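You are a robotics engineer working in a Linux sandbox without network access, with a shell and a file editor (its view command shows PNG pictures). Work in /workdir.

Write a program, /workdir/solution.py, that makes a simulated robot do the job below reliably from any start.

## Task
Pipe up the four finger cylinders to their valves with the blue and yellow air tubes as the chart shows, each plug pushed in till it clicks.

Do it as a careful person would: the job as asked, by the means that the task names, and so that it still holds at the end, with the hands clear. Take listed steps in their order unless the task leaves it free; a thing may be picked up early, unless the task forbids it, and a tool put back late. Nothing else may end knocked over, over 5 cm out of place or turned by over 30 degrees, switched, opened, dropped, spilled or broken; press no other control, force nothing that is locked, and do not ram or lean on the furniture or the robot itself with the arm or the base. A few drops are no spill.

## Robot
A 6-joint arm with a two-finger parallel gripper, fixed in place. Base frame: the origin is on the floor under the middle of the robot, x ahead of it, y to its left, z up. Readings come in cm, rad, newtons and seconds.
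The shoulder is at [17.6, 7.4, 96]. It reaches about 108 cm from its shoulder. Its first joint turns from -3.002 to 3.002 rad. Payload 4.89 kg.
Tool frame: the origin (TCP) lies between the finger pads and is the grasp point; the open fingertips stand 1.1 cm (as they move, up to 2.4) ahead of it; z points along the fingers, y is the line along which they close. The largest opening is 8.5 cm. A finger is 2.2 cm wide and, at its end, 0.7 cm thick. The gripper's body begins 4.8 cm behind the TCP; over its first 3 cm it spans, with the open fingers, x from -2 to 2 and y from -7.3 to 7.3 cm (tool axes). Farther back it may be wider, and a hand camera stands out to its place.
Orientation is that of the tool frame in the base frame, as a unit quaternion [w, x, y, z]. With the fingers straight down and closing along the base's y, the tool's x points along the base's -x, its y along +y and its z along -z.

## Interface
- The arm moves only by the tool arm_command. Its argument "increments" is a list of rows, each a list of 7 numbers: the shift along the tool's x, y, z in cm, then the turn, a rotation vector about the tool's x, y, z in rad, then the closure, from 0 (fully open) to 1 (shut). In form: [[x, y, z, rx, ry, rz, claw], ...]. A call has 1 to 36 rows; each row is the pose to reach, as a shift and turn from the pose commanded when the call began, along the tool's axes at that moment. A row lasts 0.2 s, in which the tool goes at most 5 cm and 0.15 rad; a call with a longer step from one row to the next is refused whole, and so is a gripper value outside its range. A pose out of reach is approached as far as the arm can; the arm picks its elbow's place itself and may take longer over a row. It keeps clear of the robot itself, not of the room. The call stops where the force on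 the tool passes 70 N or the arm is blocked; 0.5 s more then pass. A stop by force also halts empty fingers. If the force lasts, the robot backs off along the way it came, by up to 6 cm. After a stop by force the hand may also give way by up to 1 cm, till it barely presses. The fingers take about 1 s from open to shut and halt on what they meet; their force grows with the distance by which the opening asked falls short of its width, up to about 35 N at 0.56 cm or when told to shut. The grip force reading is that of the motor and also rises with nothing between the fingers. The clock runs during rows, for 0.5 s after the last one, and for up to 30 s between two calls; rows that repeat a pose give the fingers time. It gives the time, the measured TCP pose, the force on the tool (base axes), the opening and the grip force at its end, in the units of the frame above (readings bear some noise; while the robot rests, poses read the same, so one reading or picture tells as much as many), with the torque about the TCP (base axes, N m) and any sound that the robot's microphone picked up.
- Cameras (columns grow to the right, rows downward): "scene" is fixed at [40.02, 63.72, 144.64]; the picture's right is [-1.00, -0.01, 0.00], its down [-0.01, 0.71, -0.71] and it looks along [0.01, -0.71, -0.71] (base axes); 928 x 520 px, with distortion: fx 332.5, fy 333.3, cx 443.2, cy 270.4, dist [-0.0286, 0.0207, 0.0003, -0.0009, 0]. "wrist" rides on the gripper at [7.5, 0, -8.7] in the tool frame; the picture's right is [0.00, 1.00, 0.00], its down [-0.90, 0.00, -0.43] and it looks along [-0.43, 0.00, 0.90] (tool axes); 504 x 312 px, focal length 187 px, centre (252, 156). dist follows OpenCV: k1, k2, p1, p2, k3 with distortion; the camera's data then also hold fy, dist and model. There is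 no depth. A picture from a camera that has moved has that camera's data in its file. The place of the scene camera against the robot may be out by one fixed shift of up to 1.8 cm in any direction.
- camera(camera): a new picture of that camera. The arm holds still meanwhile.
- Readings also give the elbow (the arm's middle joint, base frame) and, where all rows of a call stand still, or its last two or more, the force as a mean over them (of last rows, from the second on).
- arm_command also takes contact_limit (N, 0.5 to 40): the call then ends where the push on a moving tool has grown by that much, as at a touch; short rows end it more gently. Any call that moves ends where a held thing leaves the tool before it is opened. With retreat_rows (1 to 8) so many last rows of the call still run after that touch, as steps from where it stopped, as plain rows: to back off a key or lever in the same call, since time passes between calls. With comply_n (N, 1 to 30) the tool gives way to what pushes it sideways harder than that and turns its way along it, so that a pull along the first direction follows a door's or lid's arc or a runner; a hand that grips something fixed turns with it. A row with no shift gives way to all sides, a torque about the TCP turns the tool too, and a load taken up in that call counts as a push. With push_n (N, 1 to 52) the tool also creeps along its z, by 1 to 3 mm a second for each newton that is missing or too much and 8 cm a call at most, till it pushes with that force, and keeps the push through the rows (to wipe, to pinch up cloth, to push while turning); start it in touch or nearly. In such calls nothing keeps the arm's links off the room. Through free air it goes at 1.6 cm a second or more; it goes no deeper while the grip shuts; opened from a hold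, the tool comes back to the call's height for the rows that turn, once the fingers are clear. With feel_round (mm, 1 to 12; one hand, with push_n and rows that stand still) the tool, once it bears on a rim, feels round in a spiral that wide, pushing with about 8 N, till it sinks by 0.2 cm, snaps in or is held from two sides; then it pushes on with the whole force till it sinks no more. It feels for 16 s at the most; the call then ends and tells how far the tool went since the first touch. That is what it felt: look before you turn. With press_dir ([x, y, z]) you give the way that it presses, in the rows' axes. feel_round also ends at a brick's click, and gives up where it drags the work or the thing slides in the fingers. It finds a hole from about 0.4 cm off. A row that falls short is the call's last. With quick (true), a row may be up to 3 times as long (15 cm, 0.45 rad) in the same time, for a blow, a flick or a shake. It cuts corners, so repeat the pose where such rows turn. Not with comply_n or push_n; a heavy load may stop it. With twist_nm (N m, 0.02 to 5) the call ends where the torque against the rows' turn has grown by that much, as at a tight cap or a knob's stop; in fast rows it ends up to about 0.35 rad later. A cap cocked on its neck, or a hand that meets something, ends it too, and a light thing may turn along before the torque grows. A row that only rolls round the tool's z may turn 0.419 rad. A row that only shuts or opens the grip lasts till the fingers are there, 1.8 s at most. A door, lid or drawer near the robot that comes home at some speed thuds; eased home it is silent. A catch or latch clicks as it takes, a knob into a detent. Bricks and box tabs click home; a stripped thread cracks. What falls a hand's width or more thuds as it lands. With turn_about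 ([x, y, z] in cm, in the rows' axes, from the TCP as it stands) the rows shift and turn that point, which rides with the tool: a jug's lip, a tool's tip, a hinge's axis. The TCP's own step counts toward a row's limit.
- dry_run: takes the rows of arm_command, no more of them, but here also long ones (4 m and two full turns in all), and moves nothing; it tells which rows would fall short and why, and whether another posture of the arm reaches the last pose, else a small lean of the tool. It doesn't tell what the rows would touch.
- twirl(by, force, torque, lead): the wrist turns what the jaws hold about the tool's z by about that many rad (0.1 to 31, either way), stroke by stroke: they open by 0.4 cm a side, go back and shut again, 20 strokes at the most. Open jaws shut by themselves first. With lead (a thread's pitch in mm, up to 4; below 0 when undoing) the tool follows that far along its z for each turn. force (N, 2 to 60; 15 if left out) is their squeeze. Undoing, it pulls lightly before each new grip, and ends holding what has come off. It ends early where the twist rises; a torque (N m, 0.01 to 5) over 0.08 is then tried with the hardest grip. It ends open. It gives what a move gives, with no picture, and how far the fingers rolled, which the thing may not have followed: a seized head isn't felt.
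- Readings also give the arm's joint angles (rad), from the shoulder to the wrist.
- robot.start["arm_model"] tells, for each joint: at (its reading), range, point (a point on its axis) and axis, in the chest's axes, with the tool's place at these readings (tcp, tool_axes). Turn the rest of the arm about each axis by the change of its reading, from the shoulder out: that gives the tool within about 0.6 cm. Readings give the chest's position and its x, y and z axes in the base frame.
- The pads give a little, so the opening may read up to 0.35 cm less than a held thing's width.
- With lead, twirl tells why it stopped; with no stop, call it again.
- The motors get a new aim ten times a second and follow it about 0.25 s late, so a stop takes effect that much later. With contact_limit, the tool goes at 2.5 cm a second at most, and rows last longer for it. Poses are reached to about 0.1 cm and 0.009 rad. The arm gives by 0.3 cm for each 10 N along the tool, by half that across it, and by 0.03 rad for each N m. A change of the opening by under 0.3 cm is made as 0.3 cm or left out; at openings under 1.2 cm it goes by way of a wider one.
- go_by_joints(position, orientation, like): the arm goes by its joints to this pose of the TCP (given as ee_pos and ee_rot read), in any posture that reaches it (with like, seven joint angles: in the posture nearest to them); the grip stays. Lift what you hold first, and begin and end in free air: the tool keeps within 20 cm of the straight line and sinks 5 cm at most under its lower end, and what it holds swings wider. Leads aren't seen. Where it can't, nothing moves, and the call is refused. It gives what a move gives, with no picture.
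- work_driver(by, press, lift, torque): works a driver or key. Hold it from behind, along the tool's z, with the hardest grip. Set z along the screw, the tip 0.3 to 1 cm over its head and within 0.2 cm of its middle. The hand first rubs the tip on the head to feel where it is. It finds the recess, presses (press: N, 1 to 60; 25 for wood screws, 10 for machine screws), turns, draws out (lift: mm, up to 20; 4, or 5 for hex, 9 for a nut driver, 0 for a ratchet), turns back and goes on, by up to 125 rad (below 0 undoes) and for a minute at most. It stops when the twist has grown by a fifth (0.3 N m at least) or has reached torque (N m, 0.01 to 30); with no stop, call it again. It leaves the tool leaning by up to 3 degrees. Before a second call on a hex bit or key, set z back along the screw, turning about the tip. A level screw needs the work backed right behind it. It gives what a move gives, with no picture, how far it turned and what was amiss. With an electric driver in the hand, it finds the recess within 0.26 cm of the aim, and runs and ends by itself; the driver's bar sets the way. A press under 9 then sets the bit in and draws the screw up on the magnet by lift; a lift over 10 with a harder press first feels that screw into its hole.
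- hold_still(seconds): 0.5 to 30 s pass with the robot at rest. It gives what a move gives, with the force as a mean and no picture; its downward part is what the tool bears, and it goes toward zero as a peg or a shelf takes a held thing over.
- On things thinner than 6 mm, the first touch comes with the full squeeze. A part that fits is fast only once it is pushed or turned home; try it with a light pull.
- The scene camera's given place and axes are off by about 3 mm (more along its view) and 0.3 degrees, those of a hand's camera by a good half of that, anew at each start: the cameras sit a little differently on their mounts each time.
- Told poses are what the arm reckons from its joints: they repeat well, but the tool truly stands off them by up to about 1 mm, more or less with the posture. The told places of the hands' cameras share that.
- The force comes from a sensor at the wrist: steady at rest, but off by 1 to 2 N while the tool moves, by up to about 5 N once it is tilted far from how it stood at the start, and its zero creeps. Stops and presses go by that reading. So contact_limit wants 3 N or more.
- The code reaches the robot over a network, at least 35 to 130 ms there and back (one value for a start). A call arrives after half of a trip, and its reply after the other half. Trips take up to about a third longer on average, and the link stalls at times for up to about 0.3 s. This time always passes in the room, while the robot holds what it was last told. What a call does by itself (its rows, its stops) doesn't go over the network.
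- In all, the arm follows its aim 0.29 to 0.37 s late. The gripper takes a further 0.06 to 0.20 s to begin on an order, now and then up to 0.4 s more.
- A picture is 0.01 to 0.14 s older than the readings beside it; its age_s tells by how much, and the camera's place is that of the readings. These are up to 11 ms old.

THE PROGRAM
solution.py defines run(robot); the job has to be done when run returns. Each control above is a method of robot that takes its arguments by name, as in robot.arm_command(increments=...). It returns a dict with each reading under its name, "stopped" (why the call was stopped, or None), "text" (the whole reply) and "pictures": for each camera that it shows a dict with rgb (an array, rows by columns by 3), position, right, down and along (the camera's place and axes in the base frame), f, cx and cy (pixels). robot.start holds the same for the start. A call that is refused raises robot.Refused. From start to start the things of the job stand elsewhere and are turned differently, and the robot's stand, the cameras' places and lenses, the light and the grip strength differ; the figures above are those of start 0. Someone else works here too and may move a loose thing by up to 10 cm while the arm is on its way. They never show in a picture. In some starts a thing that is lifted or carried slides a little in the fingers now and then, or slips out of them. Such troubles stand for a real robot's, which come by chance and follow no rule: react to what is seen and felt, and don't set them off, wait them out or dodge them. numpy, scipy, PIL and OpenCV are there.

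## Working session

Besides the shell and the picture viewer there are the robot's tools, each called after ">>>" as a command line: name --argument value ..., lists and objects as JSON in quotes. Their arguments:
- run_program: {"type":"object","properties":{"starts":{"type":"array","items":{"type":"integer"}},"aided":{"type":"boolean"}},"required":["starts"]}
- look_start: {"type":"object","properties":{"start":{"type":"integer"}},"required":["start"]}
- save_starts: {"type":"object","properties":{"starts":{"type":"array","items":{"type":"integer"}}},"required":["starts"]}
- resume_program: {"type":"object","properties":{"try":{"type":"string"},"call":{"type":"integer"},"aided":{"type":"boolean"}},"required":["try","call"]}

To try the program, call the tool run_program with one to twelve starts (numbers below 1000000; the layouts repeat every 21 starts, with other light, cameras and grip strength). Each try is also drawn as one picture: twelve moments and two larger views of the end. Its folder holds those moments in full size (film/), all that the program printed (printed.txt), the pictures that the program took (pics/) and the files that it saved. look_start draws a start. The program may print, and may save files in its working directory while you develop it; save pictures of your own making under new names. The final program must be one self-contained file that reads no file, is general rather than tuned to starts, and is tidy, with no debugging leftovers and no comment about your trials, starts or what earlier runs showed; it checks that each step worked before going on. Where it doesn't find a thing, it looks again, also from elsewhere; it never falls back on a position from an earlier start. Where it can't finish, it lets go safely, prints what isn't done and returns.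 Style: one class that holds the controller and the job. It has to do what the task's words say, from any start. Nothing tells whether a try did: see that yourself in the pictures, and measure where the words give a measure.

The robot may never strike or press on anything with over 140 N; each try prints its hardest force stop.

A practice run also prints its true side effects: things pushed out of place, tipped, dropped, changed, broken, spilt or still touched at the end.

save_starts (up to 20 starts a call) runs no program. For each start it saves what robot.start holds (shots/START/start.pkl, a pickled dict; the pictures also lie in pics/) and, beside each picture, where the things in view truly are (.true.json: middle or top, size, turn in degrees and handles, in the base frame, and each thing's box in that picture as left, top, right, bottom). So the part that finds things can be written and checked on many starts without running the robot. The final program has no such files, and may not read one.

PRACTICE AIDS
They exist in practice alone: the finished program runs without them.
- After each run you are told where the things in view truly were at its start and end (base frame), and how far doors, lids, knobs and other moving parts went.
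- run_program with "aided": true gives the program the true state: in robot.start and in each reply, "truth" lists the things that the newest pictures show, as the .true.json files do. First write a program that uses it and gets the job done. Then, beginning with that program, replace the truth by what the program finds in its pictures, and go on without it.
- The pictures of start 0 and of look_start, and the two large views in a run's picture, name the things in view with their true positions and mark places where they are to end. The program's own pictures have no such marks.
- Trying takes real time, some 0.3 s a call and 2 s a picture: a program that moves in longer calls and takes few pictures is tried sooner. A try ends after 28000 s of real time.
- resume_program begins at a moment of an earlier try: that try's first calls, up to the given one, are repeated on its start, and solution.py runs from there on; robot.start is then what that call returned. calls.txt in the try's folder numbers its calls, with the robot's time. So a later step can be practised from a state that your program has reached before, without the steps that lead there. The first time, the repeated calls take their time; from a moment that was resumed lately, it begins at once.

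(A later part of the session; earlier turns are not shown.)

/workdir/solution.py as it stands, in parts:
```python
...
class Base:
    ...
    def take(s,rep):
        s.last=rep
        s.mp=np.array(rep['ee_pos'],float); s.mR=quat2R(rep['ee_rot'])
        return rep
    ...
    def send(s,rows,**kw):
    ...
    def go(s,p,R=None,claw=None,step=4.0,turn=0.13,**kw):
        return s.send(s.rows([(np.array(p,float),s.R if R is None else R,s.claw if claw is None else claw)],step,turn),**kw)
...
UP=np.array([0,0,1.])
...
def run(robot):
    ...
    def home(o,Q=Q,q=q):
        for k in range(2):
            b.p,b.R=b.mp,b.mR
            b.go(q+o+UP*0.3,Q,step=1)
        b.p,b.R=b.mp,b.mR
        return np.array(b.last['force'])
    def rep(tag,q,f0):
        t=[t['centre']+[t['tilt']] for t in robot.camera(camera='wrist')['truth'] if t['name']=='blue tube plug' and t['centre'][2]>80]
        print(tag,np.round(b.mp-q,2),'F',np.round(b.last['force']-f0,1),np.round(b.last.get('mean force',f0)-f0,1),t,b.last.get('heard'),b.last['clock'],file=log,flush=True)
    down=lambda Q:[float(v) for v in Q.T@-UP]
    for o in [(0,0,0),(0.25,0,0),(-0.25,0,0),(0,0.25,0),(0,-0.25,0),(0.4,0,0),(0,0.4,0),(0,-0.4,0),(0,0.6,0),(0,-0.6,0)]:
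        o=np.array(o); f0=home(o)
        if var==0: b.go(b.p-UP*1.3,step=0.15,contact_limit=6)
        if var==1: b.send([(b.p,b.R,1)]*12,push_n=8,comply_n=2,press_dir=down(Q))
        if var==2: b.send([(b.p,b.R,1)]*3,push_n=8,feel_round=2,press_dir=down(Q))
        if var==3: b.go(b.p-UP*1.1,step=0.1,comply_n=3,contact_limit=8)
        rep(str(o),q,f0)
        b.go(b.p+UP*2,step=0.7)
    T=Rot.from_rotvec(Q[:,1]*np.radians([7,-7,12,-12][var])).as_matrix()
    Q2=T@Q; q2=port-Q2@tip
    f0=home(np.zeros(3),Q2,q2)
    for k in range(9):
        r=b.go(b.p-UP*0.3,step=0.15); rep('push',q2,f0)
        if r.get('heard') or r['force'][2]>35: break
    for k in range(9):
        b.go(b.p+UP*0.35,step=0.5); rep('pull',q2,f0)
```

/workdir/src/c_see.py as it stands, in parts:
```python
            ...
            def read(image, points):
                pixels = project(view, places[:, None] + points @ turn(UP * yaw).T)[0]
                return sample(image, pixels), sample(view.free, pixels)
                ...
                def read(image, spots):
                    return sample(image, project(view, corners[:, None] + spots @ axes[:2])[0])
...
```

```bash
cd /workdir && grep -h -m1 "" /dev/null; python3 - <<'E'
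s=open('/workdir/solution.py').read()
s=s[:s.index("    def rep(tag,q,f0):")]
s+='''
    def rep(tag,q,f0):
        t=[t['centre']+[t['tilt']] for t in robot.camera(camera='wrist')['truth'] if t['name']=='blue tube plug' and t['centre'][2]>80]
        F=np.array(b.last['force'])-f0; M=100*(np.array(b.last['wrist_torque'])-t0)-np.cross(b.mR@tip,F)
        print(tag,np.round(b.mp+b.mR@tip-port,2),'F',np.round(F,1),'M',np.round(M,0),t,b.last.get('heard'),b.last['grasp_force'],b.last['clock'],file=log,flush=True)
    down=lambda Q:[float(v) for v in Q.T@-UP]
    T=Rot.from_rotvec(Q[:,1]*np.radians([7,-7,12,-12,4][var])).as_matrix()
    Q2=T@Q; q2=port-Q2@tip
    f0=home(np.zeros(3),Q2,q2); t0=np.array(b.last['wrist_torque'])
    b.send([(b.p,b.R,1)]*3,push_n=8,feel_round=2,press_dir=down(Q2)); rep('feel',q2,f0)
    b.send([(b.p,b.R,1)]*6,push_n=18,press_dir=down(Q2)); rep('push',q2,f0)
    now=0
    for a in (4,0,-4,0,8,0,-8,0,12,0,-12,0):
        if b.last.get('heard'): break
        n=abs(a-now)
        rows=[[0,0,0,0,float(np.radians(a-now)*(i+1)/n),0,1] for i in range(n)]
        b.take(robot.arm_command(increments=rows,push_n=18,press_dir=down(b.mR),turn_about=[float(v) for v in tip+b.mR.T@UP*0.4])); now=a
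        rep(a,q2,f0)
    b.p,b.R=b.mp,b.mR
    for k in range(5):
        b.go(b.p+UP*0.45,step=0.5); rep('pull',q2,f0)
'''
open('/workdir/solution.py','w').write(s)
E
```

```text
(no output)
```

>>> run_program --starts '[11,32,53,74,95]' --aided true

```text
start 11: the program ran to its end; ended at 51 s after 30 calls; force stops 0; side effects: fa blue0 tube a is still touched; picture: runs/008_start11/film.png
truly, at the start (base frame, cm): blue air tube middle [46.2, 33.6, 74.3]; blue tube plug middle [43.5, 22.8, 74.7], turned -3.0 degrees; blue tube plug middle [47.7, 22.6, 74.7], turned -3.0 degrees; blue air tube middle [64.8, 32.7, 74.3]; blue tube plug middle [62.0, 22.0, 74.7], turned -4.0 degrees; blue tube plug middle [66.2, 21.7, 74.7], turned -4.0 degrees; blue air tube middle [54.3, -33.0, 74.3]; blue tube plug middle [53.4, -22.0, 74.7], turned -6.0 degrees; blue tube plug middle [57.5, -22.4, 74.7], turned -6.0 degrees; blue air tube middle [73.6, -33.6, 74.3]; blue tube plug middle [69.3, -23.4, 74.7], turned 12.0 degrees; blue tube plug middle [73.4, -22.5, 74.7], turned 12.0 degrees; yellow air tube middle [53.2, 35.0, 74.3]; yellow tube plug middle [52.3, 24.0, 74.7], turned 6.0 degrees; yellow tube plug middle [56.5, 24.4, 74.7], turned 6.0 degrees; yellow air tube middle [79.7, 35.0, 74.3]
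truly, at the end (base frame, cm): blue air tube middle [55.8, 9.5, 82.0]; blue tube plug middle [50.1, 9.4, 84.0], turned 94.0 degrees; blue tube plug middle [49.1, 19.0, 75.0], turned -149.0 degrees; blue air tube middle [64.8, 32.7, 74.3]; blue tube plug middle [62.0, 22.0, 74.7], turned -4.0 degrees; blue tube plug middle [66.2, 21.7, 74.7], turned -4.0 degrees; blue air tube middle [54.3, -33.0, 74.3]; blue tube plug middle [53.4, -22.0, 74.7], turned -6.0 degrees; blue tube plug middle [57.5, -22.4, 74.7], turned -6.0 degrees; blue air tube middle [73.6, -33.6, 74.3]; blue tube plug middle [69.3, -23.4, 74.7], turned 12.0 degrees; blue tube plug middle [73.4, -22.5, 74.7], turned 12.0 degrees; yellow tube plug middle [52.3, 24.0, 74.7], turned 6.0 degrees; yellow tube plug middle [56.5, 24.4, 74.7], turned 6.0 degrees; yellow air tube middle [79.7, 35.0, 74.3]; yellow tube plug middle [75.5, 24.8, 74.7], turned -11.0 degrees

start 32: the program ran to its end; ended at 45 s after 22 calls; force stops 0; side effects: fa blue0 tube a is still touched; picture: runs/008_start32/film.png
truly, at the start (base frame, cm): blue air tube middle [46.2, 33.6, 74.3]; blue tube plug middle [43.5, 22.9, 74.7], turned -3.0 degrees; blue tube plug middle [47.7, 22.6, 74.7], turned -3.0 degrees; blue air tube middle [64.8, 32.7, 74.3]; blue tube plug middle [62.0, 22.0, 74.7], turned -4.0 degrees; blue tube plug middle [66.2, 21.7, 74.7], turned -4.0 degrees; blue air tube middle [54.3, -33.0, 74.3]; blue tube plug middle [53.4, -21.9, 74.7], turned -6.0 degrees; blue tube plug middle [57.5, -22.4, 74.7], turned -6.0 degrees; blue air tube middle [73.6, -33.6, 74.3]; blue tube plug middle [69.3, -23.4, 74.7], turned 12.0 degrees; blue tube plug middle [73.4, -22.5, 74.7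], turned 12.0 degrees; yellow air tube middle [53.2, 35.0, 74.3]; yellow tube plug middle [52.3, 24.0, 74.7], turned 6.0 degrees; yellow tube plug middle [56.4, 24.4, 74.7], turned 6.0 degrees; yellow air tube middle [79.7, 35.0, 74.3]
truly, at the end (base frame, cm): blue air tube middle [55.6, 9.8, 82.1]; blue tube plug middle [50.1, 9.7, 83.9], turned 89.0 degrees; blue tube plug middle [48.9, 19.0, 75.0], turned -148.0 degrees; blue air tube middle [64.8, 32.7, 74.3]; blue tube plug middle [62.0, 22.0, 74.7], turned -4.0 degrees; blue tube plug middle [66.2, 21.7, 74.7], turned -4.0 degrees; blue air tube middle [54.3, -33.0, 74.3]; blue tube plug middle [53.4, -21.9, 74.7], turned -6.0 degrees; blue tube plug middle [57.5, -22.4, 74.7], turned -6.0 degrees; yellow air tube middle [53.2, 35.0, 74.3]; yellow tube plug middle [52.3, 24.0, 74.7], turned 6.0 degrees; yellow tube plug middle [56.4, 24.4, 74.7], turned 6.0 degrees; yellow air tube middle [79.7, 35.0, 74.3]; yellow tube plug middle [75.5, 24.8, 74.7], turned -11.0 degrees; yellow tube plug middle [79.6, 24.0, 74.7], turned -11.0 degrees; yellow air tube middle [46.2, -38.6, 74.3]

start 53: the program ran to its end; ended at 63 s after 38 calls; force stops 0; side effects: fa blue0 tube a is still touched; picture: runs/008_start53/film.png
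truly, at the start (base frame, cm): blue air tube middle [46.2, 33.6, 74.3]; blue tube plug middle [43.5, 22.8, 74.7], turned -3.0 degrees; blue tube plug middle [47.7, 22.6, 74.7], turned -3.0 degrees; blue air tube middle [64.8, 32.7, 74.3]; blue tube plug middle [62.0, 22.0, 74.7], turned -4.0 degrees; blue tube plug middle [66.2, 21.7, 74.7], turned -4.0 degrees; blue air tube middle [54.3, -33.0, 74.3]; blue tube plug middle [53.4, -22.0, 74.7], turned -6.0 degrees; blue tube plug middle [57.5, -22.4, 74.7], turned -6.0 degrees; blue air tube middle [73.6, -33.6, 74.3]; blue tube plug middle [69.3, -23.4, 74.7], turned 12.0 degrees; blue tube plug middle [73.4, -22.5, 74.7], turned 12.0 degrees; yellow air tube middle [53.2, 35.0, 74.3]; yellow tube plug middle [52.3, 24.0, 74.7], turned 6.0 degrees; yellow tube plug middle [56.5, 24.4, 74.7], turned 6.0 degrees; yellow air tube middle [79.7, 35.0, 74.3]
truly, at the end (base frame, cm): blue air tube middle [55.9, 9.2, 81.6]; blue tube plug middle [50.4, 9.2, 83.7], turned 90.0 degrees; blue tube plug middle [49.1, 19.0, 75.0], turned -148.0 degrees; blue tube plug middle [66.2, 21.7, 74.7], turned -4.0 degrees; blue air tube middle [54.3, -33.0, 74.3]; blue tube plug middle [53.4, -22.0, 74.7], turned -6.0 degrees; blue tube plug middle [57.5, -22.4, 74.7], turned -6.0 degrees; blue air tube middle [73.6, -33.6, 74.3]; blue tube plug middle [69.3, -23.4, 74.7], turned 12.0 degrees; blue tube plug middle [73.4, -22.5, 74.7], turned 12.0 degrees; yellow air tube middle [53.2, 35.0, 74.3]; yellow tube plug middle [52.3, 24.0, 74.7], turned 6.0 degrees; yellow air tube middle [79.7, 35.0, 74.3]; yellow tube plug middle [75.5, 24.8, 74.7], turned -11.0 degrees; yellow tube plug middle [79.6, 23.9, 74.7], turned -11.0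 degrees; yellow air tube middle [46.2, -38.6, 74.3]

start 74: the program ran to its end; ended at 69 s after 42 calls; force stops 0; side effects: fa blue0 tube a is still touched; picture: runs/008_start74/film.png
truly, at the start (base frame, cm): blue air tube middle [46.2, 33.6, 74.3]; blue tube plug middle [43.5, 22.8, 74.7], turned -3.0 degrees; blue tube plug middle [47.7, 22.6, 74.7], turned -3.0 degrees; blue air tube middle [64.8, 32.7, 74.3]; blue tube plug middle [62.0, 22.0, 74.7], turned -4.0 degrees; blue tube plug middle [66.2, 21.7, 74.7], turned -4.0 degrees; blue air tube middle [54.3, -33.0, 74.3]; blue tube plug middle [53.4, -22.0, 74.7], turned -6.0 degrees; blue tube plug middle [57.5, -22.4, 74.7], turned -6.0 degrees; blue air tube middle [73.6, -33.6, 74.3]; blue tube plug middle [69.3, -23.4, 74.7], turned 12.0 degrees; blue tube plug middle [73.4, -22.5, 74.7], turned 12.0 degrees; yellow air tube middle [53.2, 35.0, 74.3]; yellow tube plug middle [52.3, 24.0, 74.7], turned 6.0 degrees; yellow tube plug middle [56.5, 24.4, 74.7], turned 6.0 degrees; yellow air tube middle [79.7, 35.0, 74.3]
truly, at the end (base frame, cm): blue air tube middle [55.8, 10.2, 82.1]; blue tube plug middle [50.5, 10.0, 84.0], turned 89.0 degrees; blue tube plug middle [48.7, 19.0, 75.0], turned -147.0 degrees; blue air tube middle [64.8, 32.7, 74.3]; blue tube plug middle [62.0, 22.0, 74.7], turned -4.0 degrees; blue tube plug middle [66.2, 21.7, 74.7], turned -4.0 degrees; blue air tube middle [54.3, -33.0, 74.3]; blue tube plug middle [53.4, -22.0, 74.7], turned -6.0 degrees; blue tube plug middle [57.5, -22.4, 74.7], turned -6.0 degrees; yellow air tube middle [53.2, 35.0, 74.3]; yellow tube plug middle [52.3, 24.0, 74.7], turned 6.0 degrees; yellow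 tube plug middle [56.5, 24.4, 74.7], turned 6.0 degrees; yellow air tube middle [79.7, 35.0, 74.3]; yellow air tube middle [46.2, -38.6, 74.3]; yellow tube plug middle [43.9, -27.8, 74.7], turned 1.0 degrees; yellow tube plug middle [48.1, -27.7, 74.7], turned 1.0 degrees

start 95: the program ran to its end; ended at 39 s after 30 calls; force stops 0; side effects: fa blue0 tube a is still touched; picture: runs/008_start95/film.png
truly, at the start (base frame, cm): blue air tube middle [46.2, 33.6, 74.3]; blue tube plug middle [43.5, 22.9, 74.7], turned -3.0 degrees; blue tube plug middle [47.7, 22.6, 74.7], turned -3.0 degrees; blue air tube middle [64.8, 32.7, 74.3]; blue tube plug middle [62.0, 22.0, 74.7], turned -4.0 degrees; blue tube plug middle [66.2, 21.7, 74.7], turned -4.0 degrees; blue air tube middle [54.3, -33.0, 74.3]; blue tube plug middle [53.4, -21.9, 74.7], turned -6.0 degrees; blue tube plug middle [57.5, -22.4, 74.7], turned -6.0 degrees; blue air tube middle [73.6, -33.6, 74.3]; blue tube plug middle [69.3, -23.4, 74.7], turned 12.0 degrees; blue tube plug middle [73.4, -22.5, 74.7], turned 12.0 degrees; yellow air tube middle [53.2, 35.0, 74.3]; yellow tube plug middle [52.3, 24.0, 74.7], turned 6.0 degrees; yellow tube plug middle [56.4, 24.4, 74.7], turned 6.0 degrees; yellow air tube middle [79.7, 35.0, 74.3]
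truly, at the end (base frame, cm): blue air tube middle [55.7, 9.6, 81.9]; blue tube plug middle [50.3, 9.5, 84.0], turned 90.0 degrees; blue tube plug middle [48.7, 19.0, 75.0], turned -147.0 degrees; blue air tube middle [64.8, 32.7, 74.3]; blue tube plug middle [62.0, 22.0, 74.7], turned -4.0 degrees; blue tube plug middle [66.2, 21.7, 74.7], turned -4.0 degrees; blue air tube middle [54.3, -33.0, 74.3]; blue tube plug middle [53.4, -21.9, 74.7], turned -6.0 degrees; blue tube plug middle [57.5, -22.4, 74.7], turned -6.0 degrees; blue air tube middle [73.6, -33.6, 74.3]; blue tube plug middle [69.3, -23.4, 74.7], turned 12.0 degrees; blue tube plug middle [73.4, -22.5, 74.7], turned 12.0 degrees; yellow air tube middle [53.2, 35.0, 74.3]; yellow tube plug middle [52.3, 24.0, 74.7], turned 6.0 degrees; yellow tube plug middle [56.4, 24.4, 74.7], turned 6.0 degrees; yellow air tube middle [79.7, 35.0, 74.3]
```

```bash
cd /workdir && for s in 11 32 53 74 95; do echo == $s; cat runs/008_start$s/log.txt | tr -s ' '; done
```

```text
== 11
feel [ 0.03 0.01 -0.76] F [ 4.2 -0.2 10.1] M [ 5. 5. -6.] [[50.3, 9.5, 82.7, 4]] None 29.4 37.1
push [ 0.03 0.01 -0.83] F [ 3.1 -0.2 15. ] M [-2. 4. -3.] [[50.3, 9.5, 82.6, 4]] None 29.2 39.1
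4 [ 0.04 0.05 -0.85] F [ 0.6 -0.2 18. ] M [-26. -10. 7.] [[50.3, 9.4, 82.6, 7]] None 30.0 40.8
0 [ 0.01 0.05 -0.87] F [ 2.8 0.1 15.4] M [-6. 2. -2.] [[50.3, 9.5, 82.6, 3]] None 30.1 42.5
-4 [ 0.04 0.05 -0.92] F [ 2.3 -0.5 16. ] M [18. 4. -6.] [[50.3, 9.6, 82.5, 1]] None 29.6 44.2
0 [ 0.03 0.04 -1.26] F [ 4.6 0. 11.1] M [-7. 7. -4.] [[50.3, 9.5, 82.2, 3]] snap 29.8 45.8
pull [ 0.03 0.05 -1.26] F [ 6.6 1. -0.1] M [-8. 8. -2.] [[50.3, 9.5, 82.2, 4]] None 29.8 46.9
pull [ 0.01 0.08 -1.17] F [ 8.7 2.1 -11. ] M [ 0. 9. -4.] [[50.3, 9.5, 82.3, 4]] None 30.1 48.0
pull [-0.01 0.03 -0.39] F [ 7.1 -1.6 -0.3] M [ 7. 5. -2.] [[50.3, 9.5, 83.1, 4]] pop 30.1 49.0
pull [-0.22 -0.01 0.09] F [ 0.4 -0.1 -0.3] M [ 1. 5. -4.] [[50.1, 9.4, 83.5, 4]] None 30.1 50.1
pull [-0.2 -0.01 0.53] F [0. 0. 0.] M [ 2. 0. -1.] [[50.1, 9.4, 84.0, 4]] None 29.8 51.2
== 32
feel [-0.05 -0.37 -0.95] F [ 2.3 -6.5 8.1] M [-14. 8. -9.] [[50.3, 9.6, 82.6, 1]] None 29.0 36.9
push [-0.04 -0.36 -1.42] F [ 2.6 -4.1 14.1] M [-4. 10. -5.] [[50.3, 9.6, 82.2, 2]] snap 28.5 39.0
pull [-0.04 -0.35 -1.43] F [ 5.3 -3.8 2.7] M [-8. 12. -8.] [[50.3, 9.6, 82.2, 1]] None 28.9 40.1
pull [-0.05 -0.34 -1.42] F [ 6.3 -3.5 -9.9] M [-24. 9. -6.] [[50.3, 9.6, 82.2, 1]] None 28.6 41.1
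pull [-0.06 -0.34 -0.73] F [ 4.6 -4.4 -4.6] M [-23. 7. -9.] [[50.3, 9.6, 82.9, 1]] None 28.6 42.2
pull [-0.22 -0.21 -0.2 ] F [ 0.8 0.6 -1.6] M [-29. 10. -11.] [[50.1, 9.8, 83.4, 1]] pop 28.6 43.3
pull [-0.22 -0.22 0.28] F [ 0.4 0.6 -1. ] M [-23. 5. -8.] [[50.1, 9.7, 83.9, 1]] None 29.2 44.4
== 53
feel [ 0.01 0. -0.5 ] F [-2.8 1.6 6.4] M [-5. -4. 4.] [[50.3, 9.2, 82.9, 13]] None 30.5 37.2
push [ 0.01 -0. -0.52] F [-4.9 0.7 16.6] M [ 3. -3. 0.] [[50.3, 9.2, 82.9, 12]] None 31.1 39.4
4 [ 0.05 0.03 -0.55] F [-5.6 0.1 16.7] M [-17. -7. -2.] [[50.3, 9.1, 82.8, 16]] None 31.1 41.1
0 [ 0.04 0.04 -0.58] F [-5.6 0.9 16.4] M [ 3. -3. 2.] [[50.3, 9.2, 82.9, 13]] None 30.4 43.0
-4 [ 0.04 0. -0.63] F [-4.8 1. 16.9] M [ 6. -5. 2.] [[50.3, 9.3, 82.8, 9]] None 31.2 44.8
0 [ 0.04 0.07 -0.64] F [-6.6 1.6 17.6] M [-16. -9. -0.] [[50.3, 9.3, 82.8, 12]] None 30.8 46.6
8 [ 0.04 0.28 -0.6 ] F [-5.7 8.8 20.7] M [-51. -6. -2.] [[50.3, 9.2, 82.8, 15]] None 31.1 49.1
0 [ 0.06 0.2 -0.64] F [-4.5 5.4 16.1] M [-3. -2. -1.] [[50.3, 9.4, 82.8, 7]] None 31.0 51.7
-8 [ 0.07 0.16 -0.94] F [-3.3 5.5 13.6] M [-3. -2. -2.] [[50.3, 9.6, 82.6, 1]] None 30.9 54.3
0 [ 0.03 0.25 -1.28] F [-6.3 7.3 19.3] M [-37. -13. -1.] [[50.3, 9.4, 82.2, 7]] snap 30.9 56.9
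pull [ 0.03 0.24 -1.27] F [-5.2 7.4 8.4] M [-30. -10. -1.] [[50.3, 9.4, 82.2, 7]] None 31.5 58.0
pull [ 0.03 0.25 -1.26] F [-1.2 5.6 -2.6] M [-12. -2. -2.] [[50.3, 9.4, 82.2, 7]] None 30.8 59.2
pull [ 0.03 0.27 -1.19] F [ 2. 6.3 -15.3] M [-11. 1. -1.] [[50.3, 9.4, 82.3, 8]] None 30.8 60.4
pull [ 0.04 0.17 -0.27] F [-0.8 4.1 -0.7] M [-2. 7. -3.] [[50.3, 9.3, 83.2, 7]] pop 30.5 61.5
pull [0.11 0.02 0.21] F [-0.4 -0.3 -0.8] M [ 2. -6. 1.] [[50.4, 9.2, 83.7, 7]] None 30.5 62.7
== 74
feel [ 0.03 -0.09 -0.44] F [-5. -1.3 7.9] M [ 3. -1. -2.] [[50.3, 10.0, 83.0, 13]] None 32.8 37.0
push [ 0.03 -0.1 -0.45] F [-7.9 -1.4 17.5] M [-3. -3. -1.] [[50.4, 10.0, 82.9, 14]] None 33.6 39.2
4 [ 0.02 -0.1 -0.59] F [-5.2 -1.6 13.2] M [-6. 1. -4.] [[50.3, 9.8, 82.8, 9]] None 32.5 40.9
0 [ 0.05 -0.09 -0.61] F [-7. -3.5 16.2] M [12. -3. -0.] [[50.3, 9.9, 82.8, 13]] None 33.2 42.6
-4 [ 0.04 -0.14 -0.58] F [-5.1 -4.6 16. ] M [32. -4. 3.] [[50.3, 10.0, 82.8, 16]] None 32.6 44.3
0 [ 0.05 -0.13 -0.62] F [-7.3 -3.6 16.4] M [11. -3. 1.] [[50.4, 9.9, 82.8, 13]] None 33.2 46.1
8 [ 0.02 -0.07 -0.65] F [-5.4 -4.1 15.4] M [-6. 1. -5.] [[50.3, 9.7, 82.8, 5]] None 32.7 48.6
0 [ 0.03 -0.19 -0.65] F [-7.2 -6.3 16.2] M [39. -6. 2.] [[50.3, 9.9, 82.7, 11]] None 32.7 51.1
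-8 [ 0.01 -0.46 -0.62] F [ -7.6 -11.1 18.2] M [ 57. -12. 12.] [[50.3, 9.9, 82.7, 13]] None 32.2 53.7
0 [ 0.04 -0.3 -0.7 ] F [-5.1 -7.9 15.5] M [ 4. -3. 4.] [[50.4, 9.8, 82.8, 8]] None 32.9 56.2
12 [ 0.08 -0.06 -1.16] F [-5.9 -6.1 9.7] M [-15. -0. -4.] [[50.4, 9.5, 82.4, 2]] None 32.9 59.6
0 [ 0.05 -0.27 -1.27] F [ -6.5 -10.1 16.2] M [46. -9. 2.] [[50.3, 9.8, 82.2, 8]] snap 33.2 62.9
pull [ 0.04 -0.27 -1.27] F [-4.1 -9.4 3.9] M [35. -4. -2.] [[50.3, 9.8, 82.2, 8]] None 32.8 64.0
pull [ 0.03 -0.26 -1.26] F [-1.7 -8. -9.6] M [13. -4. 1.] [[50.3, 9.8, 82.2, 7]] None 33.1 65.2
pull [ 0.04 -0.21 -0.58] F [-2. -5.2 -5. ] M [-18. 1. -0.] [[50.3, 9.8, 82.9, 7]] None 33.0 66.3
pull [0.11 0.03 0.03] F [-0.1 0. -1. ] M [-16. -1. -2.] [[50.4, 10.1, 83.5, 8]] pop 33.2 67.4
pull [ 0.18 -0.05 0.51] F [ 0.2 0. -0.9] M [-12. 3. -6.] [[50.5, 10.0, 84.0, 8]] None 32.8 68.6
== 95
feel [ 0. -0.07 -0.78] F [1.2 1. 1. ] M [-11. 5. -4.] [[50.3, 9.4, 82.8, 5]] None 28.9 24.9
push [ 0.01 -0.07 -0.82] F [-2.6 0.1 16.3] M [-6. 2. -2.] [[50.3, 9.5, 82.7, 5]] None 29.2 27.0
4 [ 0.06 0.03 -0.85] F [-3.4 2.5 16.4] M [-26. 2. -6.] [[50.3, 9.4, 82.7, 7]] None 28.7 28.6
0 [ 0.03 0.01 -0.91] F [-2.7 2. 15. ] M [-4. 7. -8.] [[50.3, 9.5, 82.7, 3]] None 28.9 30.3
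-4 [ 0.04 -0.02 -1.02] F [-3.7 0.4 15.6] M [ 3. 7. -5.] [[50.3, 9.6, 82.5, 0]] None 29.0 32.0
0 [ 0.03 0.02 -1.37] F [-0.9 2.2 11.8] M [-15. -2. 1.] [[50.3, 9.5, 82.2, 3]] snap 28.5 33.6
pull [ 0.04 0.03 -1.37] F [ 1.1 3.7 -0.7] M [-25. 1. 1.] [[50.3, 9.5, 82.2, 4]] None 29.1 34.7
pull [ 0.03 0.01 -1.34] F [ 1.6 2.5 -12.1] M [-16. 1. -1.] [[50.3, 9.5, 82.2, 4]] None 28.4 35.7
pull [ 0.04 -0.04 -0.46] F [-0.7 0.3 -0.4] M [-4. -3. 0.] [[50.3, 9.5, 83.1, 4]] pop 29.1 36.8
pull [ 0.08 -0.02 -0.03] F [ 0.1 0.2 -0.1] M [-2. 2. -3.] [[50.3, 9.5, 83.5, 4]] None 29.3 37.9
pull [ 0.01 -0.03 0.43] F [-0.2 0.9 -0.3] M [-16. -3. 0.] [[50.3, 9.5, 84.0, 4]] None 28.5 38.9
```

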